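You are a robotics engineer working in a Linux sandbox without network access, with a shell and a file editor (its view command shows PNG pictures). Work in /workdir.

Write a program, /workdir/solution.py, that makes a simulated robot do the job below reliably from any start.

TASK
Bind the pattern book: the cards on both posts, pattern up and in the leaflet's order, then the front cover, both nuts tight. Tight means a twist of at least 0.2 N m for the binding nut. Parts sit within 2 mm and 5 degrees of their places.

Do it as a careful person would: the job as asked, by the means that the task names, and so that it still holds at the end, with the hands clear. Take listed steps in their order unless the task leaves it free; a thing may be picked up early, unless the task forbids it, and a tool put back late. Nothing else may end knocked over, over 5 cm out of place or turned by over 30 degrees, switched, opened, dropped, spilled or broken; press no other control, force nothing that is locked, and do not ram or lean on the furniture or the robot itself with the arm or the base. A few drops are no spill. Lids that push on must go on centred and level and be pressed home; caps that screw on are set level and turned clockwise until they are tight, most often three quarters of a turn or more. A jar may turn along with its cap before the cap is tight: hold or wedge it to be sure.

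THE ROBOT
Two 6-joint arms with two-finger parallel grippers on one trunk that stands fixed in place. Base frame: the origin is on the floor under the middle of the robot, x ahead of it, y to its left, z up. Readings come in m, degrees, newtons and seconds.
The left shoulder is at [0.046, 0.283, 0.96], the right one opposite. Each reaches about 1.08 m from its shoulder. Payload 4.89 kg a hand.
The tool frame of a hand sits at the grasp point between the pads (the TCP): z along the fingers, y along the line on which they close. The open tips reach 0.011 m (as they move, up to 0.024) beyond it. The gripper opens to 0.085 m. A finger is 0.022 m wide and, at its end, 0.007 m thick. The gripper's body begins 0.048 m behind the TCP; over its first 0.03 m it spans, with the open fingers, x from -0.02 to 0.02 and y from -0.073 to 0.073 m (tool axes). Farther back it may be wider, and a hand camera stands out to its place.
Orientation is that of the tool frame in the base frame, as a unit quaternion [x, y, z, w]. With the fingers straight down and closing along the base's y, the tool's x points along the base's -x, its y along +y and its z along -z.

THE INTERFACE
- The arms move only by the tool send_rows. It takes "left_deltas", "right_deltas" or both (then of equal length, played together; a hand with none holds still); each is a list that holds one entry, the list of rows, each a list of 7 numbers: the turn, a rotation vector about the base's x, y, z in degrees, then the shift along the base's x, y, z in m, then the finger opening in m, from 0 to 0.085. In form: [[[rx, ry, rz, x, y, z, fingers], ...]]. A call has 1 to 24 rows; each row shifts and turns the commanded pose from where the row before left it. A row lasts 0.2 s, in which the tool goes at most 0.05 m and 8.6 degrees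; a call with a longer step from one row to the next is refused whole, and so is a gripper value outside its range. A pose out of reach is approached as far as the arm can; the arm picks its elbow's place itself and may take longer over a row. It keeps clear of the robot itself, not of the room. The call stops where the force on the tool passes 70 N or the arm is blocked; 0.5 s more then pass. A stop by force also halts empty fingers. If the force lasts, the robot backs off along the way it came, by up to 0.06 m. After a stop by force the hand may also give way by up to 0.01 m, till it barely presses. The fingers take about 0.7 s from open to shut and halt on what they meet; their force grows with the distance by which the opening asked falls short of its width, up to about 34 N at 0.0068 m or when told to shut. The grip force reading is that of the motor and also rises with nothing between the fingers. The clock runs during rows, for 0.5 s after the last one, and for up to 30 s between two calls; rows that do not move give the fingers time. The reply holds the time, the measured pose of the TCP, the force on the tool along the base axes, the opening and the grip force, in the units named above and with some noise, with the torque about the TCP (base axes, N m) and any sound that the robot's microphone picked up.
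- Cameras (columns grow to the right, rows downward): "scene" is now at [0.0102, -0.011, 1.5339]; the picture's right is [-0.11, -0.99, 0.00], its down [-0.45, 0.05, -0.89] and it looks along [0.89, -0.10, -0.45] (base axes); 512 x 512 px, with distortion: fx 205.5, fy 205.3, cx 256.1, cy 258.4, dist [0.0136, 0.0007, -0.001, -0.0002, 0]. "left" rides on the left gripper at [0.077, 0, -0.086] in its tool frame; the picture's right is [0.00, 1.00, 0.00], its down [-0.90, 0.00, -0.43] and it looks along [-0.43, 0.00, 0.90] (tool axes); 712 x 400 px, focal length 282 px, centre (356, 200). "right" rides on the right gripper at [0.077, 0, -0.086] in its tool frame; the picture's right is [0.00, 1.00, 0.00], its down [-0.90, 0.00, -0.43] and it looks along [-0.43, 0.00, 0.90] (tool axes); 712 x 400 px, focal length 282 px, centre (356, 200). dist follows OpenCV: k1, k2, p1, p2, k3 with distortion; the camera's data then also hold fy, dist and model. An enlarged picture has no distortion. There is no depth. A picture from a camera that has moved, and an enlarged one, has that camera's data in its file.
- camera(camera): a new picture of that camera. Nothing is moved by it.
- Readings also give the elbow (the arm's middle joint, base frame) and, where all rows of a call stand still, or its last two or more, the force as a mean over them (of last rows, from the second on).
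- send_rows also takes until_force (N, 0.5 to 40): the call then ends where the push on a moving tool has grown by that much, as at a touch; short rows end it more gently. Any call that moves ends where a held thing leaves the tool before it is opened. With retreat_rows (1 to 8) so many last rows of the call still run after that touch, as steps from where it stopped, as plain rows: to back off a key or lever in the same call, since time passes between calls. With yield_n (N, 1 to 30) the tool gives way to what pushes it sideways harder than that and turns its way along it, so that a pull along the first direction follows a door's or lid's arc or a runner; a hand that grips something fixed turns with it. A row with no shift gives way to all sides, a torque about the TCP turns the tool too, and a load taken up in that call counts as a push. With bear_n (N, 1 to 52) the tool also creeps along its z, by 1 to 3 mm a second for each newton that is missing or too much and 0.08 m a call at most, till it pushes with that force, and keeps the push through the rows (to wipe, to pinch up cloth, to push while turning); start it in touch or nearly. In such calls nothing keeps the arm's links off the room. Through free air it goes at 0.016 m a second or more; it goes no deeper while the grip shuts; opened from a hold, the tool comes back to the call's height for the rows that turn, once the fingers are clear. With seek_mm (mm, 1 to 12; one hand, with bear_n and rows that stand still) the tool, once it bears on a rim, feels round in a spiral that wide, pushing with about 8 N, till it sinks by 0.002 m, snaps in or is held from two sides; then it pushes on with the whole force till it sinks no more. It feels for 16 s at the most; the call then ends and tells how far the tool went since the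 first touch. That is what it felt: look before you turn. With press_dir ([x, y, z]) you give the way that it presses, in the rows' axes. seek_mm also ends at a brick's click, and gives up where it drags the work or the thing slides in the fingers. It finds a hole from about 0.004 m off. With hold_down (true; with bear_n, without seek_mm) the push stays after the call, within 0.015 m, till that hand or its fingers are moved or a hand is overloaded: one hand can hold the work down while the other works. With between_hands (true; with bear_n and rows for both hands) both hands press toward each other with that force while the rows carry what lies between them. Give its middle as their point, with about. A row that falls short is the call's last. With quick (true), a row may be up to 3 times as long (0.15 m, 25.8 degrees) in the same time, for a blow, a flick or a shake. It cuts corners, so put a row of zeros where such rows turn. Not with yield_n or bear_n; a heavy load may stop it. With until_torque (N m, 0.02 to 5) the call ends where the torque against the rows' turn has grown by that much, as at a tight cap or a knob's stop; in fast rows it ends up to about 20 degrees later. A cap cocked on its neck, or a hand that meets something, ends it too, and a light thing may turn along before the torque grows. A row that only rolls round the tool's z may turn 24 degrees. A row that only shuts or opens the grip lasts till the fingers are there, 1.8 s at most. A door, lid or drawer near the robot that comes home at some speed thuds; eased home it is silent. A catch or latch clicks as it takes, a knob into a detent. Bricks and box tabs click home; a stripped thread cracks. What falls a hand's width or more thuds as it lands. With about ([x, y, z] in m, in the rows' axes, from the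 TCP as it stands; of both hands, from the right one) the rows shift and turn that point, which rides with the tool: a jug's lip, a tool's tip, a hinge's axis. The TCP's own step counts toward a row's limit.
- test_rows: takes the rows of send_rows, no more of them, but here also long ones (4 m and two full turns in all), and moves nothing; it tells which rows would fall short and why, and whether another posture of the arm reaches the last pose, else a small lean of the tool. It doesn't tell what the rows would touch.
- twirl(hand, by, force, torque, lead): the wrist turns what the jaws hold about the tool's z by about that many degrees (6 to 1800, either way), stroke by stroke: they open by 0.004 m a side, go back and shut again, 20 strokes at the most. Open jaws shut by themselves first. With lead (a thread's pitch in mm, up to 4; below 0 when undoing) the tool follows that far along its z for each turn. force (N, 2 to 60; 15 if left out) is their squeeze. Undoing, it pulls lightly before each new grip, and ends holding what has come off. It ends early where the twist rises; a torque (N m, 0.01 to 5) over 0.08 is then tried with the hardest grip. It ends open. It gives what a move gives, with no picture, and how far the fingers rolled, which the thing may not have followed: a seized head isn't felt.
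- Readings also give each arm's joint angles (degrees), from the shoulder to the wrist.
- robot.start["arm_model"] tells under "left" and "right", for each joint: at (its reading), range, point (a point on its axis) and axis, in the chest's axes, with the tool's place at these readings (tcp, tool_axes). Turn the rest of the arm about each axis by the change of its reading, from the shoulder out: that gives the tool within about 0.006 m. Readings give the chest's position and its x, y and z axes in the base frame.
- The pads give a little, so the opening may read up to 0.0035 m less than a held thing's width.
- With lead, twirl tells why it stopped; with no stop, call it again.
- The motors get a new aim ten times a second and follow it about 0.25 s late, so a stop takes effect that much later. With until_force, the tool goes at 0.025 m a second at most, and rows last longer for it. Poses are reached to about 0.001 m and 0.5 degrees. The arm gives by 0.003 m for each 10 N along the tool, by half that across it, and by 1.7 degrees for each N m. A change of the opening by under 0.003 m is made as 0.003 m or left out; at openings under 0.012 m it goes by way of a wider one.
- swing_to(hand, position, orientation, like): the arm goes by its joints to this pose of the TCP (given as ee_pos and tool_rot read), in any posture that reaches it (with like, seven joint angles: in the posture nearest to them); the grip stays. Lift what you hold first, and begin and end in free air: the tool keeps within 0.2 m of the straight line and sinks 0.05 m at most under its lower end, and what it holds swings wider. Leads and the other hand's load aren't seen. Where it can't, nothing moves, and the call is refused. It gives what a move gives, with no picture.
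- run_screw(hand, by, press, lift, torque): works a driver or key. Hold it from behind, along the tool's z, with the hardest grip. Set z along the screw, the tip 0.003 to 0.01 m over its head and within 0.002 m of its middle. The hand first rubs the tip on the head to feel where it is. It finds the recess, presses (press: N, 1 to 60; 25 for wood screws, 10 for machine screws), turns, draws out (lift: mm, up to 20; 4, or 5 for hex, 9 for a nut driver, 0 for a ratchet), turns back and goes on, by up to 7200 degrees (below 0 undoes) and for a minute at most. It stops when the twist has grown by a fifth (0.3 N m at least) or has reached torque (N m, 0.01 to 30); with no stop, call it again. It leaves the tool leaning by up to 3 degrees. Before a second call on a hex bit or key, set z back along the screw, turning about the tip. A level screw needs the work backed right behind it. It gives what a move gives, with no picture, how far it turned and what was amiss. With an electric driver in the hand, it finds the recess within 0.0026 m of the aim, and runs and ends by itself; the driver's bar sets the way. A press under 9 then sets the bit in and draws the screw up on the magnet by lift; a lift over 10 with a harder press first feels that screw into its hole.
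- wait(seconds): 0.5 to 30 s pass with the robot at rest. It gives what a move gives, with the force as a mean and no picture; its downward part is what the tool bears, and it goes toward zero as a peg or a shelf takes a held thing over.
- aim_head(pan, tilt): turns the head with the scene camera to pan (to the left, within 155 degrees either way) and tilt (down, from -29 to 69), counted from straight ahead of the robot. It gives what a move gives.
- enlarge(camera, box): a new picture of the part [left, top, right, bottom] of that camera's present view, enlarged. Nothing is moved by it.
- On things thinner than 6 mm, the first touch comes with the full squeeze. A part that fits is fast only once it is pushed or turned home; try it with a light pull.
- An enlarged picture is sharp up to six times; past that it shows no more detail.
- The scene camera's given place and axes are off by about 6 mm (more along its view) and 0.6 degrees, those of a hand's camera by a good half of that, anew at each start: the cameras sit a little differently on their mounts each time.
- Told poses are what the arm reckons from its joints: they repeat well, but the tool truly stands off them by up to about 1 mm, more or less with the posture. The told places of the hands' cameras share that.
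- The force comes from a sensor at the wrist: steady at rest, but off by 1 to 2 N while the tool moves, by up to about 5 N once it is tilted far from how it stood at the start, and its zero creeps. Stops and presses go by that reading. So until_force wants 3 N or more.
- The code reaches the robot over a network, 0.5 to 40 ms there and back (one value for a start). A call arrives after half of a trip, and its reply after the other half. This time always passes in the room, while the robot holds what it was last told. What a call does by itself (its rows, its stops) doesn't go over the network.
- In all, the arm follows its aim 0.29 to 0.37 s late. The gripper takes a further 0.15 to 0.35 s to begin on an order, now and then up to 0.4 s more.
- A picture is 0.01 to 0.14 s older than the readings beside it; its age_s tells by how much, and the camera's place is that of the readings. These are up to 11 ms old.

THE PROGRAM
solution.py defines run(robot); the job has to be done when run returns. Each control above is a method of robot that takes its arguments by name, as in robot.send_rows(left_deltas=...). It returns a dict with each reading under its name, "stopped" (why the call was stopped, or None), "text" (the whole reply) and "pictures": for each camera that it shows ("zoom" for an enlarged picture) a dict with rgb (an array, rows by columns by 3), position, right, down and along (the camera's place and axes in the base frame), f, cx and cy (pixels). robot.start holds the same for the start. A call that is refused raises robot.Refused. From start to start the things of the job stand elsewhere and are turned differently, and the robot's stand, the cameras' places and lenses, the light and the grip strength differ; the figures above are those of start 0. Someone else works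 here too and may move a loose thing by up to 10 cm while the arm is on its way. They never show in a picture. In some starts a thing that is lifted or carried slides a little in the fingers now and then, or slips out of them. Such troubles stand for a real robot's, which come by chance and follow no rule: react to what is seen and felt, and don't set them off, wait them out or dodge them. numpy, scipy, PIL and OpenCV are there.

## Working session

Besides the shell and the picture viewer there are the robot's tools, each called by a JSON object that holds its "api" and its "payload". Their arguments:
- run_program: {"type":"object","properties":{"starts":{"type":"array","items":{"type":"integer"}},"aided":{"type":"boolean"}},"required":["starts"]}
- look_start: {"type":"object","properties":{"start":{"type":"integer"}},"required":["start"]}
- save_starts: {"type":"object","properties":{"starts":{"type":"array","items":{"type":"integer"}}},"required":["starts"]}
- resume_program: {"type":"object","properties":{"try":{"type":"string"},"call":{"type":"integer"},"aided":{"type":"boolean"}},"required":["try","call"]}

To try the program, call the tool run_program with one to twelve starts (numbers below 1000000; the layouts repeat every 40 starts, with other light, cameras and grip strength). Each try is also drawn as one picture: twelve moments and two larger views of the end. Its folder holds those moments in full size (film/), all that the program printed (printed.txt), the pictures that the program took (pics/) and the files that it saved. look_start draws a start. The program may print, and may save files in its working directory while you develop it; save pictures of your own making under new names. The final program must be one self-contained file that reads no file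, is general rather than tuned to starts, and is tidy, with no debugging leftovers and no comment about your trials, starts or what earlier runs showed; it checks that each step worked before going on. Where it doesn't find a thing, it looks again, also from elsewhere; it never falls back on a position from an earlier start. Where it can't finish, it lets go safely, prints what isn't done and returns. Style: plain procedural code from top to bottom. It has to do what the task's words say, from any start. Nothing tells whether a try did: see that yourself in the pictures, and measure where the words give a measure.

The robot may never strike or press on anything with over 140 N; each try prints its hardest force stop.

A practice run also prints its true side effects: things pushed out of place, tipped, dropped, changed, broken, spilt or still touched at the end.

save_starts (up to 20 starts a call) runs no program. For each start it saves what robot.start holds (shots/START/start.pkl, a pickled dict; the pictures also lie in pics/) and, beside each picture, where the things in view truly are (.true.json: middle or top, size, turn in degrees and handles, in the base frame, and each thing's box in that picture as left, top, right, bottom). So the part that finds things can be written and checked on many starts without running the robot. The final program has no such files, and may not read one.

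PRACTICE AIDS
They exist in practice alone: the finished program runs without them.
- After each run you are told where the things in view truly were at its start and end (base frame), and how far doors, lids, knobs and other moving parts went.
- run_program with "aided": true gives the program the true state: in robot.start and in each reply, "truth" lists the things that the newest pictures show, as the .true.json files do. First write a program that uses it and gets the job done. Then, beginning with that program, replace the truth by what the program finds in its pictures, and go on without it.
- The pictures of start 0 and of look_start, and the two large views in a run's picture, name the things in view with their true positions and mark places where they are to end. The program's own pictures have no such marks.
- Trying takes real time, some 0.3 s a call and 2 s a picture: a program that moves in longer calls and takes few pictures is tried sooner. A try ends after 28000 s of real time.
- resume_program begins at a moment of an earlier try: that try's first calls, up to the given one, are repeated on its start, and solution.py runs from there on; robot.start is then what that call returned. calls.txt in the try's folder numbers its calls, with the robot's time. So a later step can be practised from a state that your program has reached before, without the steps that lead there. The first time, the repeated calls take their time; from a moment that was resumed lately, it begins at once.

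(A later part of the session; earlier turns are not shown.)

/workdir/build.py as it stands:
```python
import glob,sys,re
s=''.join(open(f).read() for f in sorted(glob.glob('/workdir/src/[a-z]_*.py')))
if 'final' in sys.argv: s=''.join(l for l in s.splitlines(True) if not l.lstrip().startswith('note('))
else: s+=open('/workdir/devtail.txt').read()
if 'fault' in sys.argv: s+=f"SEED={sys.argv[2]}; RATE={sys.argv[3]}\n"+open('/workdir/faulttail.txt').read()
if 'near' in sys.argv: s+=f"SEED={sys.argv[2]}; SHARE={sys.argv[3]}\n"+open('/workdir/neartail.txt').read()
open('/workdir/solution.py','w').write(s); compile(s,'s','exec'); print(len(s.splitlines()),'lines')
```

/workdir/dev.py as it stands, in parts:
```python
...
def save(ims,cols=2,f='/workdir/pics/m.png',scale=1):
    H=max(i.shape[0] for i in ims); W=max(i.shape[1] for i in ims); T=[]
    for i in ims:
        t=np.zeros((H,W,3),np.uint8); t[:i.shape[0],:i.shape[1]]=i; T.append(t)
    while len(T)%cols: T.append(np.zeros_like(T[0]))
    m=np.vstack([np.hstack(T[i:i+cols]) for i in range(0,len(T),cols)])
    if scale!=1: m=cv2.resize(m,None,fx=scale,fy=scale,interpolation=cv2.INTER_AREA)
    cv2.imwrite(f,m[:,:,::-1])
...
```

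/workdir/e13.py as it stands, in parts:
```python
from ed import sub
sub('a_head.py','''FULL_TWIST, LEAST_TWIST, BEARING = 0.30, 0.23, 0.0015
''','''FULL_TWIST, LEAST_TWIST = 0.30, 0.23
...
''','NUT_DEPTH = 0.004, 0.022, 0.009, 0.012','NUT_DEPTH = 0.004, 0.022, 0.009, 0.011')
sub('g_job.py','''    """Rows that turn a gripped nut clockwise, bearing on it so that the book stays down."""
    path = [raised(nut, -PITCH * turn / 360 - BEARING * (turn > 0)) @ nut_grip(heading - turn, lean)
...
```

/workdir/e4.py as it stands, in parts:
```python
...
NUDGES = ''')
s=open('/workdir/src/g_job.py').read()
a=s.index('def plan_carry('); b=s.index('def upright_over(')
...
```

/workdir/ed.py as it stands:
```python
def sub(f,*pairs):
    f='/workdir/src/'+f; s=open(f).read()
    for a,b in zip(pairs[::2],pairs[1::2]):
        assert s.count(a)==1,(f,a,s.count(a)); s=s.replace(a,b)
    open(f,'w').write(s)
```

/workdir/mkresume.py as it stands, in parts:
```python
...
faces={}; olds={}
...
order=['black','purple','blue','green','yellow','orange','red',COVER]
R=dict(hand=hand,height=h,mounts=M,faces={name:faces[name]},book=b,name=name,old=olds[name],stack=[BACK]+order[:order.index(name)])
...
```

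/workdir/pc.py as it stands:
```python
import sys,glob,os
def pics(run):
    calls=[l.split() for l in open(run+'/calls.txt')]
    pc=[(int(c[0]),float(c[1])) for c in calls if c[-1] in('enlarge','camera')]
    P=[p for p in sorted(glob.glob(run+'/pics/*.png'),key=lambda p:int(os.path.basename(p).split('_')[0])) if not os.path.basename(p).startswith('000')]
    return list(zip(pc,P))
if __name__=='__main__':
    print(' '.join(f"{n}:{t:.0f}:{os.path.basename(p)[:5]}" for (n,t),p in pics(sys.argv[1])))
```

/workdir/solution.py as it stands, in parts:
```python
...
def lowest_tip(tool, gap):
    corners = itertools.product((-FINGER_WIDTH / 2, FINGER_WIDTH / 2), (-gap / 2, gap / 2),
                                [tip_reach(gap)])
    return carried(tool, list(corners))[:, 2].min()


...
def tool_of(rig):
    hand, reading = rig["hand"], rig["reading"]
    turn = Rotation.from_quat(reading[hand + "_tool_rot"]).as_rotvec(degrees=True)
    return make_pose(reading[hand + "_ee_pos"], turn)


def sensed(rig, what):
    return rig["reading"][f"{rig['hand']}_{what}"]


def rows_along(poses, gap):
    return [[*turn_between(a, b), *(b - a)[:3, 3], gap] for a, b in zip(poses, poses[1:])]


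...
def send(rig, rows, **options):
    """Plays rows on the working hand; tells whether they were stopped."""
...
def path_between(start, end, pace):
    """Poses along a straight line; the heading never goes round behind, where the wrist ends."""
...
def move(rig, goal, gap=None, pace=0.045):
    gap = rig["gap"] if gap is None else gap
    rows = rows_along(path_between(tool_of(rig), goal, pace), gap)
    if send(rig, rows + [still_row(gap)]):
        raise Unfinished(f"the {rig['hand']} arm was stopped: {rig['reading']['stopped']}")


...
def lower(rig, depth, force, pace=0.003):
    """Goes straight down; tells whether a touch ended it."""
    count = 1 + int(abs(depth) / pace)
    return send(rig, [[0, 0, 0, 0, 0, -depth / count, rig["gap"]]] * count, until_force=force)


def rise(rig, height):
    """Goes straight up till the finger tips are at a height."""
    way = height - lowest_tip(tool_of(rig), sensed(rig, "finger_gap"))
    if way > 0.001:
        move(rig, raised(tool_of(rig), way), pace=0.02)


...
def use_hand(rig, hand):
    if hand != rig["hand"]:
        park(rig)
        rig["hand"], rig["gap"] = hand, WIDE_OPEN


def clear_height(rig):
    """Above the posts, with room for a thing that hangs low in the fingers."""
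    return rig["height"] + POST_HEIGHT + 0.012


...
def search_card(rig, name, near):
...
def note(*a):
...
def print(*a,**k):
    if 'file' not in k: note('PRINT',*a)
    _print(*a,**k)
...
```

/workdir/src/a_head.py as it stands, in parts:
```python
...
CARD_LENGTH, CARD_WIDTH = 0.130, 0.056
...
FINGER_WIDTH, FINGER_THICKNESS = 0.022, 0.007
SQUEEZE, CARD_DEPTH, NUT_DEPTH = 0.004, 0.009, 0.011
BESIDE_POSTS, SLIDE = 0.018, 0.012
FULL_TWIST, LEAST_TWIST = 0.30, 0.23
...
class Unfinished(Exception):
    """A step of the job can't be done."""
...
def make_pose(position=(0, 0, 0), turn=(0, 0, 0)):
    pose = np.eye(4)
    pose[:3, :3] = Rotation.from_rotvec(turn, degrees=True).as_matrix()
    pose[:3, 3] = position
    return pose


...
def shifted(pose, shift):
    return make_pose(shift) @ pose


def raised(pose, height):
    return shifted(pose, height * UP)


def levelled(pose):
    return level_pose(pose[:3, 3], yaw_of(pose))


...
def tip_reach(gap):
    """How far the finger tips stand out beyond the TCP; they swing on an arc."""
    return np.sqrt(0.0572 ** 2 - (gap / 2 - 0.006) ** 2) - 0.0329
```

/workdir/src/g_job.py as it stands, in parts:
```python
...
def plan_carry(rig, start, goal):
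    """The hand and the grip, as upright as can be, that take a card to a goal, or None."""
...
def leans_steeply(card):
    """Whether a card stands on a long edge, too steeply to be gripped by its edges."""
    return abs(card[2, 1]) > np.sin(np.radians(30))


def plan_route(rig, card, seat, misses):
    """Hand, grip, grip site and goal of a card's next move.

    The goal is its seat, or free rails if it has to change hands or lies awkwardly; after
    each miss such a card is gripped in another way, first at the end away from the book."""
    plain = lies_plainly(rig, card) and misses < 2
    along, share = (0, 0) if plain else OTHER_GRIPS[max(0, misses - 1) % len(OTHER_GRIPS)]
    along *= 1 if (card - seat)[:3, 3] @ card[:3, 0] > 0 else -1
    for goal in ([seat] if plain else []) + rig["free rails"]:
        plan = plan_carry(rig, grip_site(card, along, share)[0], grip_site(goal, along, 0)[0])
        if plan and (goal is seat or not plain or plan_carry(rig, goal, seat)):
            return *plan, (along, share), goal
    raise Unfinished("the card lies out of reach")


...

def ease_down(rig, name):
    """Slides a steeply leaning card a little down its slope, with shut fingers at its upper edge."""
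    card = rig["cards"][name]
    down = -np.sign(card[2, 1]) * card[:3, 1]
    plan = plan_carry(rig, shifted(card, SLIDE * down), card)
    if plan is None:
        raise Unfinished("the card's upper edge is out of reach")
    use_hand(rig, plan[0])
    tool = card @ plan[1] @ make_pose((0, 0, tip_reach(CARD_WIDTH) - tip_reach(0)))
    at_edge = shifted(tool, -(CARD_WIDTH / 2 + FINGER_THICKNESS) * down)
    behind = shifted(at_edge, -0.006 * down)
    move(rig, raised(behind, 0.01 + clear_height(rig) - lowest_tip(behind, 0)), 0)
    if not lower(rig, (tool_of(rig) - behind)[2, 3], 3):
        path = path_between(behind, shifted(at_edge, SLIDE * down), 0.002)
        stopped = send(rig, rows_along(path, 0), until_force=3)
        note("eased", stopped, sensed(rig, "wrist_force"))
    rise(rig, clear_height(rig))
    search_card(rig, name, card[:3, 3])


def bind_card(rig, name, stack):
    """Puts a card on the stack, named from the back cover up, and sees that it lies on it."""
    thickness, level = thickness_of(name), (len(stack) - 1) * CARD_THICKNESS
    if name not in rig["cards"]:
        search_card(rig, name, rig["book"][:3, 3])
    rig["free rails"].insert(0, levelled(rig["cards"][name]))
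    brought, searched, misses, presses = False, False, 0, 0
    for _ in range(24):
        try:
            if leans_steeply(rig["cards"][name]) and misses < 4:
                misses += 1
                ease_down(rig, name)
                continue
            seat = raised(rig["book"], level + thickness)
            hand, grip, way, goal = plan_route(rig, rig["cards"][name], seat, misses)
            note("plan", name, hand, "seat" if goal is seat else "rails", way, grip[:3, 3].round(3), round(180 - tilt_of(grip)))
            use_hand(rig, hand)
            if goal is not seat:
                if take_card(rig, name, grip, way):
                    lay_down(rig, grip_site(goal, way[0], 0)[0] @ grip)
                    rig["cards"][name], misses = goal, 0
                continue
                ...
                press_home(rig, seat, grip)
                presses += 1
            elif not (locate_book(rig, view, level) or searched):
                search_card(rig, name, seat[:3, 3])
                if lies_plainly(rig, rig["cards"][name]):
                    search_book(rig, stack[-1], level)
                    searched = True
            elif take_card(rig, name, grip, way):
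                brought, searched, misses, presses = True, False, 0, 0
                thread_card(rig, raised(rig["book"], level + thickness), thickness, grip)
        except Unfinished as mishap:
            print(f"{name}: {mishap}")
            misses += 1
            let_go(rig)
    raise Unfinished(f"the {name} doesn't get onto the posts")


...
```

```bash
cd /workdir && grep -v -E "^ *[0-9]+ +[0-9.]+ +(   card|like|match)" runs/036_start242/log.txt | cut -c1-200 | tail -90
```

```text
  29   54.3    label 1.33 @name_of/find_cards/search_book/run/run
  29   54.3    name board front cover [0.6 1.6] @name_of/find_cards/search_book/run/run
  31   58.4    book [0.7997 0.1804 0.7637] -90.16 0.79 0.9 @fit_book/locate_book/search_book/run/run
  31   58.4 plan black left seat (0, 0) [0.    0.    0.011] 0 @bind_card/run/run
  33   60.0 on posts False False @bind_card/run/run
  33   60.0    book [0.8    0.18   0.7632] -90.21 0.77 0.9 @fit_book/locate_book/bind_card/run/run
  35   62.0 TRUE black black  err [-1.2 -0.2 -0.7] yaw -0.0 tilt 0.7/0 height 0.7638 @take_card/bind_card/run/run
  39   68.5 gripped 0.0561 16.6 [0.5, -0.5, 0.8] @pick_up/take_card/bind_card/run/run
  45   75.5 INJECTED ('lane', np.float64(0.152)) [] @bring_beside_posts/thread_card/bind_card/run/run
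  45   75.5 PRINT black: injected drop @print/bind_card/run/run
  46   76.9 plan black left seat (0, 0) [0.    0.    0.011] 0 @bind_card/run/run
  48   78.1 on posts False False @bind_card/run/run
  48   78.1    book [0.8    0.1803 0.7636] -90.07 0.8 0.9 @fit_book/locate_book/bind_card/run/run
  50   83.5 TRUE black black  err [-0.8 -0.1 -1.1] yaw 0.0 tilt 2.3/3 height 0.7638 @take_card/bind_card/run/run
  55   94.5 gripped 0.0519 0.4 [1.7, -0.7, 2.7] @pick_up/take_card/bind_card/run/run
  55   94.5 PRINT black: the fingers didn't close on the thing @print/bind_card/run/run
  57   97.3 plan black left rails (0, 1) [0.    0.    0.011] 0 @bind_card/run/run
  59   99.2 TRUE black black  err [-0.9 -0.3 -1.3] yaw -0.1 tilt 2.3/3 height 0.7638 @take_card/bind_card/run/run
  64  107.6 gripped 0.0519 0.3 [0.8, -0.2, 3.3] @pick_up/take_card/bind_card/run/run
  64  107.6 PRINT black: the fingers didn't close on the thing @print/bind_card/run/run
  66  110.5 plan black left rails (-0.035, 1) [0.    0.    0.011] 0 @bind_card/run/run
  68  111.7 TRUE black black  err [-1.2 -0.  -1.3] yaw -0.3 tilt 3.1/3 height 0.7638 @take_card/bind_card/run/run
  73  119.8 gripped 0.0519 0.1 [1.4, -0.7, 3.0] @pick_up/take_card/bind_card/run/run
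  73  119.8 PRINT black: the fingers didn't close on the thing @print/bind_card/run/run
  75  122.7 plan black right rails (0.035, 0) [0.    0.    0.011] 0 @bind_card/run/run
  78  129.9 TRUE black black  err [ 1.3 -0.1 -0.3] yaw -0.4 tilt 5.3/3 height 0.7638 @take_card/bind_card/run/run
  85  140.3 gripped 0.0524 0.5 [0.5, -0.3, 2.6] @pick_up/take_card/bind_card/run/run
  85  140.3 PRINT black: the fingers didn't close on the thing @print/bind_card/run/run
  87  143.4 plan black left rails (0, 0) [0.    0.    0.011] 0 @bind_card/run/run
  90  150.5 TRUE black black  err [-1.7 -0.3 -1.2] yaw 0.1 tilt 3.8/3 height 0.7638 @take_card/bind_card/run/run
  95  158.7 gripped 0.0524 0.1 [-0.1, -1.6, 2.3] @pick_up/take_card/bind_card/run/run
  95  158.7 PRINT black: the fingers didn't close on the thing @print/bind_card/run/run
  97  161.8 plan black left rails (-0.035, 0) [0.    0.    0.011] 0 @bind_card/run/run
  99  163.0 TRUE black black  err [-1.7  0.  -1.2] yaw -0.0 tilt 4.0/3 height 0.7638 @take_card/bind_card/run/run
 104  171.2 gripped 0.0524 0.3 [0.9, -0.9, 2.3] @pick_up/take_card/bind_card/run/run
 104  171.2 PRINT black: the fingers didn't close on the thing @print/bind_card/run/run
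 106  174.1 plan black right rails (0.035, 0.5) [0.    0.    0.011] 0 @bind_card/run/run
 109  181.5 TRUE black black  err [ 0.9  0.6 -0.5] yaw -0.3 tilt 3.8/3 height 0.7638 @take_card/bind_card/run/run
 114  193.7 gripped 0.0524 0.6 [0.0, 0.1, 1.4] @pick_up/take_card/bind_card/run/run
 114  193.7 PRINT black: the fingers didn't close on the thing @print/bind_card/run/run
 116  196.6 plan black left rails (0, 0.5) [0.    0.    0.011] 0 @bind_card/run/run
 119  203.7 TRUE black black  err [-1.2 -0.5 -0.7] yaw -0.6 tilt 3.7/3 height 0.7638 @take_card/bind_card/run/run
 126  213.7 gripped 0.0524 0.2 [0.2, 0.0, 0.8] @pick_up/take_card/bind_card/run/run
 126  213.7 PRINT black: the fingers didn't close on the thing @print/bind_card/run/run
 128  216.6 plan black left rails (-0.035, 0.5) [0.    0.    0.011] 0 @bind_card/run/run
 130  217.8 TRUE black black  err [-0.9  0.2  0.3] yaw -0.6 tilt 7.6/11 height 0.7638 @take_card/bind_card/run/run
 130  217.8 plan black left rails (-0.035, 0.5) [0.    0.    0.011] 0 @bind_card/run/run
 132  219.4 TRUE black black  err [-0.5  0.4  0.4] yaw -0.7 tilt 8.6/11 height 0.7638 @take_card/bind_card/run/run
 137  227.5 gripped 0.0524 0.0 [0.9, -0.8, 0.4] @pick_up/take_card/bind_card/run/run
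 137  227.5 PRINT black: the fingers didn't close on the thing @print/bind_card/run/run
 139  230.1 plan black right rails (0.035, 1) [0.    0.    0.011] 0 @bind_card/run/run
 142  237.3 TRUE black black  err [ 1.6  0.4 -0.6] yaw 0.2 tilt 8.6/11 height 0.7638 @take_card/bind_card/run/run
 149  247.2 gripped 0.0524 0.0 [-0.2, 0.7, 1.3] @pick_up/take_card/bind_card/run/run
 149  247.2 PRINT black: the fingers didn't close on the thing @print/bind_card/run/run
 151  250.2 plan black left rails (0, 1) [0.    0.    0.011] 0 @bind_card/run/run
 154  257.4 TRUE black black  err [-0.7  0.4 -0.2] yaw 0.3 tilt 8.8/11 height 0.7638 @take_card/bind_card/run/run
 159  265.4 gripped 0.0524 0.0 [0.3, 0.0, -0.2] @pick_up/take_card/bind_card/run/run
 159  265.4 PRINT black: the fingers didn't close on the thing @print/bind_card/run/run
 161  268.3 plan black left rails (-0.035, 1) [0.    0.    0.011] 0 @bind_card/run/run
 163  269.7 TRUE black black  err [-0.7  0.5 -0.8] yaw 0.4 tilt 10.6/11 height 0.7638 @take_card/bind_card/run/run
 169  278.7 gripped 0.0524 0.0 [0.2, -0.3, -0.1] @pick_up/take_card/bind_card/run/run
 169  278.7 PRINT black: the fingers didn't close on the thing @print/bind_card/run/run
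 171  281.8 plan black right rails (0.035, 0) [0.    0.    0.011] 0 @bind_card/run/run
 174  289.2 TRUE black black  err [ 1.9  0.8 -0.4] yaw 0.1 tilt 9.5/11 height 0.7638 @take_card/bind_card/run/run
 179  297.3 gripped 0.0524 0.2 [-0.2, -0.3, 0.9] @pick_up/take_card/bind_card/run/run
 179  297.3 PRINT black: the fingers didn't close on the thing @print/bind_card/run/run
 181  300.2 plan black left rails (0, 0) [0.    0.    0.011] 0 @bind_card/run/run
 184  307.3 TRUE black black  err [-0.9  0.2 -1.5] yaw -0.2 tilt 15.7/11 height 0.7638 @take_card/bind_card/run/run
 191  317.5 gripped 0.0513 0.1 [0.5, -1.5, 0.7] @pick_up/take_card/bind_card/run/run
 191  317.5 PRINT black: the fingers didn't close on the thing @print/bind_card/run/run
 193  320.4 plan black left rails (-0.035, 0) [0.    0.    0.011] 0 @bind_card/run/run
 195  321.6 TRUE black black  err [-1.6 -0.3 -2.5] yaw -0.5 tilt 16.8/10 height 0.7638 @take_card/bind_card/run/run
 200  330.3 gripped 0.0504 0.1 [0.2, -0.8, -0.1] @pick_up/take_card/bind_card/run/run
 200  330.3 PRINT black: the fingers didn't close on the thing @print/bind_card/run/run
 202  333.2 plan black right rails (0.035, 0.5) [0.    0.    0.011] 0 @bind_card/run/run
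 207  347.0 TRUE found black  err [ 0.6  0.1 -0.8] yaw 0.0 tilt 15.9/10 @search_card/take_card/bind_card/run/run
 207  347.0 plan black right rails (0.035, 0.5) [0.    0.    0.011] 0 @bind_card/run/run
 211  360.3 TRUE found black  err [ 0.6 -0.1 -0.3] yaw 0.1 tilt 15.3/10 @search_card/take_card/bind_card/run/run
 211  360.3 plan black right rails (0.035, 0.5) [0.    0.    0.011] 0 @bind_card/run/run
 215  373.8 TRUE found black  err [ 0.5  0.1 -0.3] yaw -0.0 tilt 16.1/10 @search_card/take_card/bind_card/run/run
 215  373.8 plan black right rails (0.035, 0.5) [0.    0.    0.011] 0 @bind_card/run/run
 219  387.2 TRUE found black  err [ 0.4  0.1 -0.2] yaw 0.2 tilt 16.5/10 @search_card/take_card/bind_card/run/run
 219  387.2 plan black right rails (0.035, 0.5) [0.    0.    0.011] 0 @bind_card/run/run
 223  401.4 TRUE found black  err [ 0.7 -0.1  0.1] yaw 0.4 tilt 15.3/10 @search_card/take_card/bind_card/run/run
 223  401.4 plan black right rails (0.035, 0.5) [0.    0.    0.011] 0 @bind_card/run/run
 227  414.5 TRUE found black  err [ 0.5 -0.1  0.3] yaw 0.5 tilt 15.8/10 @search_card/take_card/bind_card/run/run
 227  414.5 plan black right rails (0.035, 0.5) [0.    0.    0.011] 0 @bind_card/run/run
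 231  427.9 TRUE found black  err [ 0.6  0.2 -0.5] yaw -0.2 tilt 16.1/10 @search_card/take_card/bind_card/run/run
 231  427.9 PRINT Giving up: the black doesn't get onto the posts. Not done: black, red, orange, yellow, green, blue, purple, front cover, first nut, second nut. @print/run/run
 233  436.2 PRINT time 436.2 @print/run
```

View /workdir/runs/036_start242/film.png

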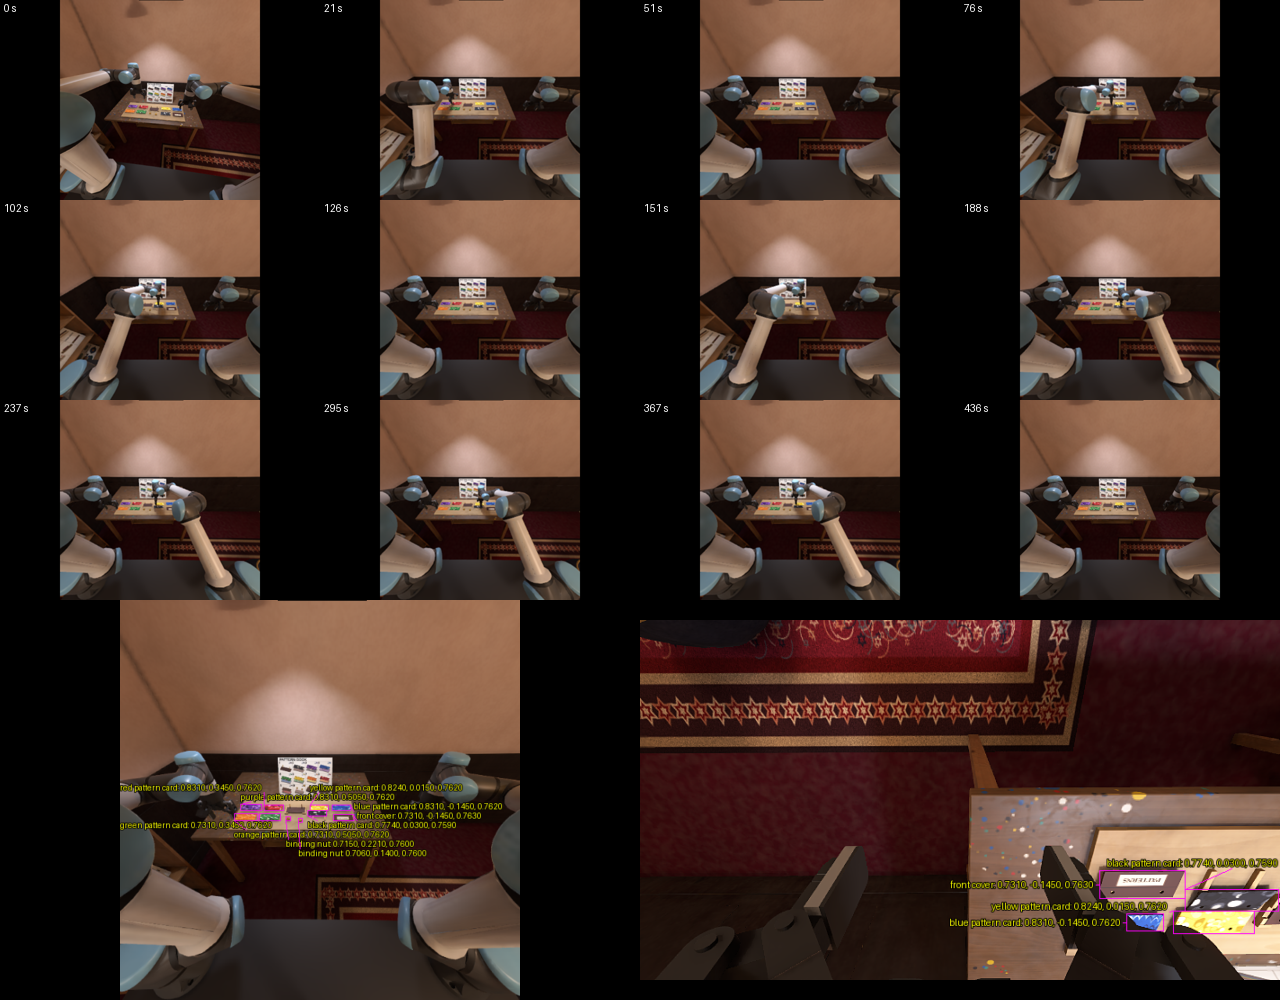

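```bash
cd /workdir && grep -E "^ *(4[5-9]|5[0-9]) " runs/036_start242/log.txt | cut -c1-170; ls runs/036_start242/pics | sed -n 1,200p | grep png | head -60 | tr '\n' ' '; cat seq.py
```

```text
  45   75.5 INJECTED ('lane', np.float64(0.152)) [] @bring_beside_posts/thread_card/bind_card/run/run
  45   75.5 PRINT black: injected drop @print/bind_card/run/run
  46   76.9 plan black left seat (0, 0) [0.    0.    0.011] 0 @bind_card/run/run
  48   78.1    card [0.8    0.18   0.7649] -90.1 1.2 0.89 0.61 @fit_card/fit_known_card/card_on_posts/bind_card/run
  48   78.1    card [0.8    0.1801 0.7649] -90.1 1.0 0.89 0.61 @fit_card/fit_known_card/card_on_posts/bind_card/run
  48   78.1 like 0.02 @fit_known_card/card_on_posts/bind_card/run/run
  48   78.1    card [0.8    0.1801 0.7649] -90.1 1.3 0.89 0.61 @fit_card/fit_known_card/card_on_posts/bind_card/run
  48   78.1    card [0.7998 0.1801 0.765 ] -90.0 4.2 0.89 0.6 @fit_card/fit_known_card/card_on_posts/bind_card/run
  48   78.1 like 0.02 @fit_known_card/card_on_posts/bind_card/run/run
  48   78.1    card [0.7989 0.179  0.7702] -90.0 14.7 0.83 0.37 @fit_card/fit_known_card/card_on_posts/bind_card/run
  48   78.1    card [0.7988 0.1806 0.773 ] -89.7 18.0 0.75 0.33 @fit_card/fit_known_card/card_on_posts/bind_card/run
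  48   78.1 like False @fit_known_card/card_on_posts/bind_card/run/run
  48   78.1    card [0.7985 0.1783 0.7784] -89.9 21.8 0.74 0.31 @fit_card/fit_known_card/card_on_posts/bind_card/run
  48   78.1    card [0.8003 0.1786 0.7795] -90.3 16.3 0.51 0.51 @fit_card/fit_known_card/card_on_posts/bind_card/run
  48   78.1 like False @fit_known_card/card_on_posts/bind_card/run/run
  48   78.1    card [0.7982 0.1776 0.7841] -90.4 27.3 0.75 0.3 @fit_card/fit_known_card/card_on_posts/bind_card/run
  48   78.1    card [0.8006 0.1799 0.7829] -89.8 17.0 0.44 0.71 @fit_card/fit_known_card/card_on_posts/bind_card/run
  48   78.1 like False @fit_known_card/card_on_posts/bind_card/run/run
  48   78.1    card [0.8018 0.1779 0.7892] -90.9 13.0 0.55 0.4 @fit_card/fit_known_card/card_on_posts/bind_card/run
  48   78.1    card [0.8012 0.1788 0.7911] -89.9 19.2 0.49 0.5 @fit_card/fit_known_card/card_on_posts/bind_card/run
  48   78.1 like False @fit_known_card/card_on_posts/bind_card/run/run
  48   78.1    card [0.8017 0.1782 0.792 ] -90.0 18.1 0.54 0.39 @fit_card/fit_known_card/card_on_posts/bind_card/run
  48   78.1    card [0.8013 0.1803 0.7946] -90.0 21.8 0.49 0.57 @fit_card/fit_known_card/card_on_posts/bind_card/run
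  48   78.1 like False @fit_known_card/card_on_posts/bind_card/run/run
  48   78.1 on posts False False @bind_card/run/run
  48   78.1    book [0.8    0.1803 0.7636] -90.07 0.8 0.9 @fit_book/locate_book/bind_card/run/run
  50   83.5    card [0.7242 0.0121 0.7638] -90.1 1.6 0.37 0.25 @fit_card/fit_known_card/take_card/bind_card/run
  50   83.5    card [0.7328 0.0149 0.7621] -89.8 1.2 0.1 0.48 @fit_card/fit_known_card/take_card/bind_card/run
  50   83.5 like False @fit_known_card/take_card/bind_card/run/run
  50   83.5    card [0.7802 0.0299 0.7644] -90.0 2.3 0.95 1.0 @fit_card/fit_known_card/find_known_card/take_card/bind_card
  50   83.5    card [0.7802 0.0235 0.765 ] -89.9 0.5 0.72 0.31 @fit_card/fit_known_card/find_known_card/take_card/bind_card
  50   83.5 like 0.74 @fit_known_card/find_known_card/take_card/bind_card/run
  50   83.5    card [ 0.8577 -0.0222  0.7608] -178.2 3.3 0.42 0.18 @fit_card/fit_known_card/find_known_card/take_card/bind_card
  50   83.5    card [ 0.8555 -0.0177  0.7626] -173.7 1.0 0.31 0.11 @fit_card/fit_known_card/find_known_card/take_card/bind_card
  50   83.5 like False @fit_known_card/find_known_card/take_card/bind_card/run
  50   83.5    card [0.7805 0.0292 0.7633] 90.1 3.0 0.97 0.1 @fit_card/fit_known_card/find_known_card/take_card/bind_card
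  50   83.5    card [0.7802 0.0235 0.7652] 90.0 0.5 0.72 0.09 @fit_card/fit_known_card/find_known_card/take_card/bind_card
  50   83.5 like False @fit_known_card/find_known_card/take_card/bind_card/run
  50   83.5 match 64 17 8 @poses_by_marks/find_known_card/take_card/bind_card/run
  50   83.5    card [0.7783 0.0296 0.7678] -88.3 6.8 0.93 0.98 @fit_card/fit_known_card/find_known_card/take_card/bind_card
  50   83.5    card [0.7803 0.0234 0.7645] -89.9 1.6 0.73 0.31 @fit_card/fit_known_card/find_known_card/take_card/bind_card
  50   83.5 like 0.71 @fit_known_card/find_known_card/take_card/bind_card/run
  50   83.5    card [0.7773 0.0315 0.7701] -88.9 5.4 0.92 0.61 @fit_card/fit_known_card/find_known_card/take_card/bind_card
  50   83.5    card [0.7803 0.03   0.7639] -90.1 3.4 0.95 1.0 @fit_card/fit_known_card/find_known_card/take_card/bind_card
  50   83.5 like 0.74 @fit_known_card/find_known_card/take_card/bind_card/run
  50   83.5 TRUE black black  err [-0.8 -0.1 -1.1] yaw 0.0 tilt 2.3/3 height 0.7638 @take_card/bind_card/run/run
  55   94.5 gripped 0.0519 0.4 [1.7, -0.7, 2.7] @pick_up/take_card/bind_card/run/run
  55   94.5 PRINT black: the fingers didn't close on the thing @print/bind_card/run/run
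  57   97.3 plan black left rails (0, 1) [0.    0.    0.011] 0 @bind_card/run/run
  59   99.2    card [0.777  0.0297 0.7643] -90.1 3.8 0.95 0.92 @fit_card/fit_known_card/take_card/bind_card/run
  59   99.2    card [0.7771 0.0297 0.7642] -90.1 2.3 0.96 0.92 @fit_card/fit_known_card/take_card/bind_card/run
  59   99.2 like 0.85 @fit_known_card/take_card/bind_card/run/run
  59   99.2 TRUE black black  err [-0.9 -0.3 -1.3] yaw -0.1 tilt 2.3/3 height 0.7638 @take_card/bind_card/run/run
000_left.png 000_right.png 000_scene.png 005_zoom.png 009_left.png 011_left.png 014_left.png 016_left.png 019_left.png 023_right.png 026_right.png 028_right.png 030_right.png 033_right.png 037_left.png 040_zoom.png 042_zoom.png 044_left.png 057_left.png 060_zoom.png 063_left.png 074_left.png 085_left.png 098_right.png 113_left.png 123_left.png 135_right.png 147_left.png 159_left.png 161_left.png 173_right.png 186_left.png 196_left.png 208_right.png 219_left.png 231_left.png 242_right.png 245_right.png 247_right.png 249_right.png 252_right.png 254_right.png 256_right.png 259_right.png 261_right.png 263_right.png 266_right.png 268_right.png 270_right.png 272_right.png import sys
from PIL import Image, ImageDraw
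from pc import pics
run, lo, hi, out = sys.argv[1], float(sys.argv[2]), float(sys.argv[3]), sys.argv[4]
cols = int(sys.argv[5]) if len(sys.argv) > 5 else 3
sel = [((n, t), p) for (n, t), p in pics(run) if lo <= t <= hi]
w, h = 1424 // cols, 800 // cols
W = Image.new('RGB', (w * cols, h * ((len(sel) + cols - 1) // cols)))
for i, ((n, t), p) in enumerate(sel):
    im = Image.open(p).resize((w, h)); ImageDraw.Draw(im).text((4, 4), f"call {n} t {t}", fill='yellow')
    W.paste(im, (w * (i % cols), h * (i // cols)))
W.save(out)
```

View /workdir/runs/036_start242/pics/063_left.png

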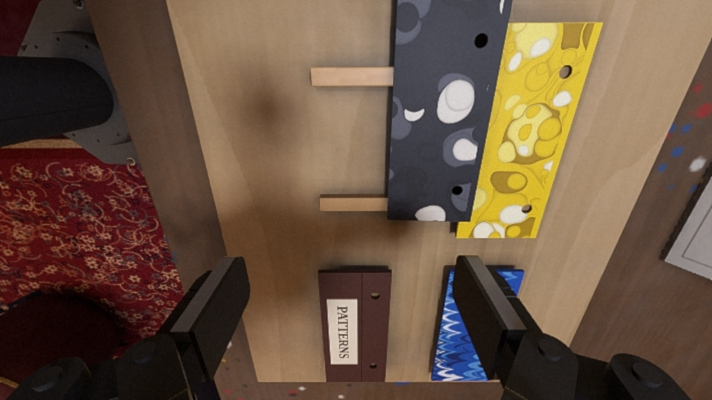

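```bash
cd /workdir && cp -r src src_bak4 && cat mkresume.py resumetail.txt devtail.txt && sed -n 40,60p runs/036_start242/calls.txt | cut -c1-160
```

```text
import sys,pickle,subprocess
from dev import *
import dev
from pc import pics
dev.note=lambda *a:None
run,name,hand=sys.argv[1:4]
L=open(run+'/log.txt').read().splitlines()
M=[[float(x) for x in re.search(r'mount \[(.*?)\]',l)[1].split()] for l in L if ' mount ' in l]
h=[float(l.split()[3]) for l in L if l.split()[2]=='height'][-1]
b=[[float(x) for x in re.search(r'book \[(.*?)\]',l)[1].split()] for l in L if '   book [' in l][1]
faces={}; olds={}
for hd,m in mounts_of(run).items():
    v=load([p for _,p in pics(run) if p.endswith(hd+'.png')][3],0.085,m)
    for n,c in find_cards(v,np.array([b[0]-.02,b[1]+SIDE[hd]*.2,h]),0.3,CARDS+[COVER]).items(): faces[n]=face_of(v,c); olds[n]=levelled(c)
order=['black','purple','blue','green','yellow','orange','red',COVER]
R=dict(hand=hand,height=h,mounts=M,faces={name:faces[name]},book=b,name=name,old=olds[name],stack=[BACK]+order[:order.index(name)])
subprocess.run(['python3','build.py'])
s=open('solution.py').read()
src=s[s.index('def bind_card('):s.index('# ---------------------------------------------------------------- the nuts')]
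src=src.replace('def bind_card(','def bind_card_from(').replace('''    rig["free rails"].insert(0, levelled(rig["cards"][name]))\n''','').replace('presses = False, False, 0, 0','presses = True, False, 1, 0')
s+=src+f"import pickle\nR=pickle.loads({pickle.dumps(R)!r})\n"+open('resumetail.txt').read()
open('solution.py','w').write(s)
def run(robot):
    spy=_Spy(robot)
    rig = {"robot": spy, "reading": robot.start, "hand": R['hand'], "gap": R.get('gap',WIDE_OPEN), "taken": None,
           "height": R['height'], "mounts": {h:make_pose(np.array(m[:3])/1000,m[3:6]) for h,m in zip(SIDE,R['mounts'])}, "cards": {}, "faces": R['faces'], "free rails": [],
           "bound posts": [], "book": level_pose(R['book'],-90), "board": level_pose([*R['book'][:2],0.753],-90)}
    spy.start=dict(robot.start); spy.start['pictures']={}
    for h in SIDE:
        r=spy.camera(camera=h); spy.start['pictures'][h]=r['pictures'][h]
    rig['cards'][R['name']]=R['old']
    try:
        search_card(rig,R['name'],rig['book'][:3,3])
        rig['free rails']=[R['old']]
        _lev=levelled
        bind_card_from(rig,R['name'],R['stack'])
    except Unfinished as e: print('GAVE UP',e)


_LOG=open('log.txt','w'); _S={'n':0,'t':0,'truth':None}
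np.set_printoptions(precision=4,suppress=True,linewidth=200)
def note(*a):
    a=list(a)
    if a and isinstance(a[0],str) and a[0].startswith('TRUE'):
        i=[k for k,x in enumerate(a) if isinstance(x,np.ndarray) and x.shape==(4,4)][0]; p=a[i]; a[i]=''
        if _S['truth']:
            T=[t for t in _S['truth'] if any(w in t['name'] for w in ('card','cover','nut'))]
            top=lambda t: np.array(t['centre'])+[0,0,t['size'][2]/2]
            if 'aligned' in a[0]:
                t=max(T,key=lambda t:t['centre'][2]); b=[x for x in T if 'back' in x['name']]
                a[i]=f"{t['name'][:6]} {t['centre']} {t['yaw']} {t['tilt']} back {[(x['centre'],x['yaw']) for x in b]}"
            else:
                t=min(T,key=lambda t:np.linalg.norm(top(t)-p[:3,3]))
                a[i]=f"{t['name'][:6]} err {((p[:3,3]-top(t))*1000).round(1)} yaw {wrapped(yaw_of(p)-t['yaw']):.1f} tilt {tilt_of(p):.1f}/{t['tilt']}"
    import sys
    f=sys._getframe(1); chain=[]
    while f is not None and len(chain)<5:
        if f.f_code.co_name[0] not in '<_': chain.append(f.f_code.co_name)
        f=f.f_back
    print(f"{_S['n']:4d} {_S['t']:6.1f}",*a,'@'+'/'.join(chain),file=_LOG,flush=True)
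class _Spy:
    def __init__(s,r): s.r=r; s.start=r.start; s.Refused=r.Refused; _S['truth']=r.start.get('truth')
    def __getattr__(s,k):
        def f(**kw):
            r=getattr(s.r,k)(**kw); _S['n']+=1; _S['t']=r.get('time',_S['t'])
            if r.get('truth'): _S['truth']=r['truth']
            if r.get('stopped') and 'until' not in ''.join(kw): note('STOP',r['stopped'])
            x=r['text'].split('head pan')[-1]
            if 'sound' in x or 'heard' in x or 'microphone' in x: note('SOUND',x[-150:].replace('\n',' '))
            return r
        return f
_run=run; _print=print
def print(*a,**k):
    if 'file' not in k: note('PRINT',*a)
    _print(*a,**k)
def run(robot):
    _run(_Spy(robot))
    print('time',_S['t'])
def wrapped(a): return (a+180)%360-180
40 70.2 s send_rows
41 71.5 s send_rows
42 72.7 s send_rows
43 74.2 s send_rows
44 75.5 s send_rows
45 75.5 s camera
46 76.9 s send_rows
47 78.1 s send_rows
48 78.2 s enlarge
49 83.5 s send_rows
50 83.6 s camera
51 88.5 s send_rows
52 89.9 s send_rows
53 92.0 s send_rows
54 93.1 s send_rows
55 94.5 s send_rows
56 95.8 s send_rows
57 97.3 s send_rows
58 99.2 s send_rows
59 99.3 s camera
60 101.5 s send_rows
```

```bash
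cd /workdir && python3 - <<'EOF'
from ed import sub
s=open('src/g_job.py').read()
a=s.index('def ease_down('); b=s.index('def bind_card(')
new='''def lower_shut_fingers(rig, card, across, shift):
    """Lowers them at a place across a card, with reach left for a shift; tells of a touch."""
    plan = plan_carry(rig, shifted(card, shift), card)
    if plan is None:
        raise Unfinished("the card lies out of reach")
    use_hand(rig, plan[0])
    tool = card @ make_pose((0, across, 0)) @ plan[1]
    tool = tool @ make_pose((0, 0, tip_reach(CARD_WIDTH) - tip_reach(0)))
    move(rig, raised(tool, 0.01 + clear_height(rig) - lowest_tip(tool, 0)), 0)
    return lower(rig, (tool_of(rig) - tool)[2, 3], 3)


def slide(rig, shift, **push):
    path = path_between(tool_of(rig), shifted(tool_of(rig), shift), 0.002)
    send(rig, rows_along(path, 0), **push)
    note("slid", rig["reading"]["stopped"], sensed(rig, "wrist_force"))


def work_free(rig, name):
    """Pushes a leaning card down its slope by its upper edge, or drags a crowded card clear."""
    card = rig["cards"][name]
    if leans_steeply(card):
        side = np.sign(card[2, 1])
        shift = -side * SLIDE * card[:3, 1]
        if not lower_shut_fingers(rig, card, side * (CARD_WIDTH / 2 + FINGER_ROOM), shift):
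            slide(rig, shift, until_force=3)
    else:
        side = crowded_side(rig, name)
        shift = -side * SLIDE * levelled(card)[:3, 1]
        if lower_shut_fingers(rig, card, -side * CARD_WIDTH / 4, shift):
            slide(rig, shift, bear_n=3)
    rise(rig, clear_height(rig))
    search_card(rig, name, card[:3, 3])


'''
open('src/g_job.py','w').write(s[:a]+new+s[b:])
sub('g_job.py','''def plan_route(rig''','''def crowded_side(rig, name):
    """The side of a card, -1 or 1, on which another card leaves a finger no room, or 0."""
    frame = np.linalg.inv(levelled(rig["cards"][name]))
    for other, pose in rig["cards"].items():
        along, across, _ = (frame @ pose)[:3, 3]
        if other != name and abs(along) < 0.1 and abs(across) < CARD_WIDTH + FINGER_ROOM:
            return np.sign(across)
    return 0


def plan_route(rig''',
'''    brought, searched, misses, presses = False, False, 0, 0
    for _ in range(24):
        try:
            if leans_steeply(rig["cards"][name]) and misses < 4:
                misses += 1
                ease_down(rig, name)
                continue
''','''    brought, searched, misses, presses, slides = False, False, 0, 0, 0
    for _ in range(24):
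        try:
            if slides < 3 and (leans_steeply(rig["cards"][name])
                               or misses > 1 and crowded_side(rig, name)):
                slides += 1
                work_free(rig, name)
                continue
''','brought, searched, misses, presses = True, False, 0, 0','brought, searched, misses, presses, slides = True, False, 0, 0, 0')
sub('a_head.py','BESIDE_POSTS, SLIDE = 0.018, 0.012','FINGER_ROOM, BESIDE_POSTS, SLIDE = 0.013, 0.018, 0.018')
s=open('mkresume.py').read()
s=s.replace("'presses = False, False, 0, 0','presses = True, False, 1, 0'","'slides = False, False, 0, 0','slides = True, False, 1, 0'").replace("faces={name:faces[name]},","faces={name:faces[name]},others={n:p for n,p in olds.items() if n in order[order.index(name)+1:]},")
open('mkresume.py','w').write(s)
s=open('resumetail.txt').read()
s=s.replace("    rig['cards'][R['name']]=R['old']\n","    rig['cards'].update(R['others']); rig['cards'][R['name']]=R['old']\n").replace("search_card(rig,R['name'],rig['book'][:3,3])","search_card(rig,R['name'],R['old'][:3,3])")
open('resumetail.txt','w').write(s)
EOF
grep -n FINGER_THICKNESS src/*.py; python3 mkresume.py runs/036_start242 black left; grep -n "slides = " solution.py
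```

```text
src/a_head.py:37:FINGER_WIDTH, FINGER_THICKNESS = 0.022, 0.007
1483 lines
1153:    brought, searched, misses, presses, slides = False, False, 0, 0, 0
1185:                brought, searched, misses, presses, slides = True, False, 0, 0, 0
1489:    brought, searched, misses, presses, slides = True, False, 1, 0, 0
1521:                brought, searched, misses, presses, slides = True, False, 0, 0, 0
```

```bash
cd /workdir && python3 - <<'EOF'
from ed import sub
sub('a_head.py','FINGER_WIDTH, FINGER_THICKNESS = 0.022, 0.007','FINGER_WIDTH, FINGER_ROOM = 0.022, 0.013','FINGER_ROOM, BESIDE_POSTS, SLIDE = 0.013, 0.018, 0.018','BESIDE_POSTS, SLIDE = 0.018, 0.018')
EOF
python3 mkresume.py runs/036_start242 black left
```

```text
1483 lines
```

{"api": "resume_program", "payload": {"try": "036_start242", "call": 46, "aided": true}}

```text
start 242: the program ran to its end; ended at 189 s after 57 calls; force stops 0; side effects: none; picture: runs/037_start242/film.png
truly, at the start (base frame, m): black pattern card middle [0.731, 0.015, 0.762], turned -90.0 degrees; purple pattern card middle [0.831, 0.505, 0.762], turned -90.0 degrees; blue pattern card middle [0.831, -0.145, 0.762], turned -90.0 degrees; green pattern card middle [0.731, 0.345, 0.762], turned -90.0 degrees; yellow pattern card middle [0.831, 0.015, 0.762], turned -90.0 degrees; orange pattern card middle [0.731, 0.505, 0.762], turned -90.0 degrees; red pattern card middle [0.831, 0.345, 0.762], turned -90.0 degrees; front cover middle [0.731, -0.145, 0.763], turned -90.0 degrees; binding nut middle [0.715, 0.221, 0.76], turned -105.0 degrees; binding nut middle [0.706, 0.14, 0.76], turned -90.0 degrees; back cover middle [0.801, 0.18, 0.783], turned -90.0 degrees; kit board middle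 [0.781, 0.18, 0.752], turned -90.0 degrees
truly, at the end (base frame, m): black pattern card middle [0.801, 0.18, 0.766], turned -90.0 degrees; blue pattern card middle [0.831, -0.145, 0.762], turned -90.0 degrees; green pattern card middle [0.731, 0.345, 0.762], turned -90.0 degrees; yellow pattern card middle [0.823, 0.018, 0.762], turned -81.0 degrees; red pattern card middle [0.831, 0.345, 0.762], turned -90.0 degrees; front cover middle [0.731, -0.145, 0.763], turned -90.0 degrees; binding nut middle [0.715, 0.221, 0.76], turned -105.0 degrees; binding nut middle [0.706, 0.14, 0.76], turned -90.0 degrees; back cover middle [0.801, 0.18, 0.783], turned -90.0 degrees; kit board middle [0.781, 0.18, 0.752], turned -90.0 degrees; leaflet middle [1.079, 0.126, 0.873], turned -90.0 degrees
black: the fingers didn't close on the thing
```

```bash
cd /workdir && grep -v -E "^ *[0-9]+ +[0-9.]+ +(   card|like|match)" runs/037_start242/log.txt | cut -c1-200 | tail -60; python3 seq.py runs/037_start242 77 190 /tmp/s.png 3
```

```text
   4   80.3 TRUE found black  err [-0.5  0.2 -0.9] yaw -0.2 tilt 0.7/3 @search_card/run
   4   80.3 plan black left seat (0, 0) [0.    0.    0.011] 0 @bind_card_from/run
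   6   87.1 on posts False False @bind_card_from/run
   6   87.1    book [0.8    0.1799 0.7635] -90.07 0.77 0.91 @fit_book/locate_book/bind_card_from/run
   8   93.0 TRUE black black  err [-0.9 -0.3 -1. ] yaw -0.1 tilt 2.2/3 height 0.7638 @take_card/bind_card_from/run
  13  100.7 gripped 0.0519 0.0 [1.2, -0.5, 3.0] @pick_up/take_card/bind_card_from/run
  13  100.7 PRINT black: the fingers didn't close on the thing @print/bind_card_from/run
  18  113.2 slid None [1.1, -1.3, 2.1] @slide/work_free/bind_card_from/run
  21  118.0 TRUE found black  err [-1.2 -0.2 -0.8] yaw 0.4 tilt 0.3/3 @search_card/work_free/bind_card_from/run
  24  132.1 slid None [1.9, -0.6, 2.9] @slide/work_free/bind_card_from/run
  27  137.0 TRUE found black  err [-0.8  0.5 -1.2] yaw -0.1 tilt 0.2/0 @search_card/work_free/bind_card_from/run
  27  137.0 plan black left rails (0, 1) [0.    0.    0.011] 0 @bind_card_from/run
  29  143.1 TRUE black black  err [-0.9  0.1 -0.8] yaw 0.1 tilt 0.3/0 height 0.7638 @take_card/bind_card_from/run
  33  149.6 gripped 0.0561 17.8 [0.4, -1.0, 0.6] @pick_up/take_card/bind_card_from/run
  39  159.9 plan black left seat (0, 0) [0.    0.    0.011] 0 @bind_card_from/run
  41  161.8 on posts False False @bind_card_from/run
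  41  161.8    book [0.7999 0.1803 0.7638] -90.07 0.75 0.92 @fit_book/locate_book/bind_card_from/run
  43  167.4 TRUE black black  err [-0.9  0.5 -0.9] yaw -0.1 tilt 0.7/0 height 0.7638 @take_card/bind_card_from/run
  47  174.6 gripped 0.0561 17.6 [0.6, -0.8, 0.7] @pick_up/take_card/bind_card_from/run
  50  178.0 TRUE held black  err [-0.7 -0.7 -2. ] yaw -0.1 tilt 0.3/0 slid [-0.4  0.9  1.4] [-0.4  0.2 -0.1] @thread_card/bind_card_from/run
  52  180.9 TRUE aligned black  [0.801, 0.18, 0.811] -90.0 0 back [([0.801, 0.18, 0.783], -90.0)] @thread_card/bind_card_from/run
  53  184.2 lowered False 0.0363 [0.6, -0.6, 0.2] @thread_card/bind_card_from/run
  55  187.2 plan black left seat (0, 0) [0.    0.    0.011] 0 @bind_card_from/run
  57  188.5 on posts [ 0.2 -0.   0.7] 1 @bind_card_from/runTraceback (most recent call last):
    fh = fp.fileno()
         ^^^^^^^^^
AttributeError: '_idat' object has no attribute 'fileno'

During handling of the above exception, another exception occurred:

Traceback (most recent call last):
  File "/workdir/seq.py", line 12, in <module>
    W.save(out)
    ~~~~~~^^^^^
ValueError: cannot write empty image
```

View /tmp/s.png

```text
The path /tmp/s.png does not exist. Please provide a valid path.
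```

```bash
cd /workdir && ls runs/037_start242/pics | grep png | tail -14 | tr '\n' ' '; python3 - <<'EOF'
import glob
from PIL import Image
fs=sorted(glob.glob('/workdir/runs/037_start242/pics/*_left.png'))[-6:]
W=Image.new('RGB',(1424,533))
for i,f in enumerate(fs): W.paste(Image.open(f).resize((474,266)),(474*(i%3),266*(i//3)))
W.save('/tmp/s.png'); print(fs)
EOF
```

```text
060_left.png 061_right.png 063_left.png 066_zoom.png 069_left.png 086_left.png 094_left.png 096_left.png 111_zoom.png 113_left.png 121_zoom.png 129_zoom.png ['/workdir/runs/037_start242/pics/063_left.png', '/workdir/runs/037_start242/pics/069_left.png', '/workdir/runs/037_start242/pics/086_left.png', '/workdir/runs/037_start242/pics/094_left.png', '/workdir/runs/037_start242/pics/096_left.png', '/workdir/runs/037_start242/pics/113_left.png']
```

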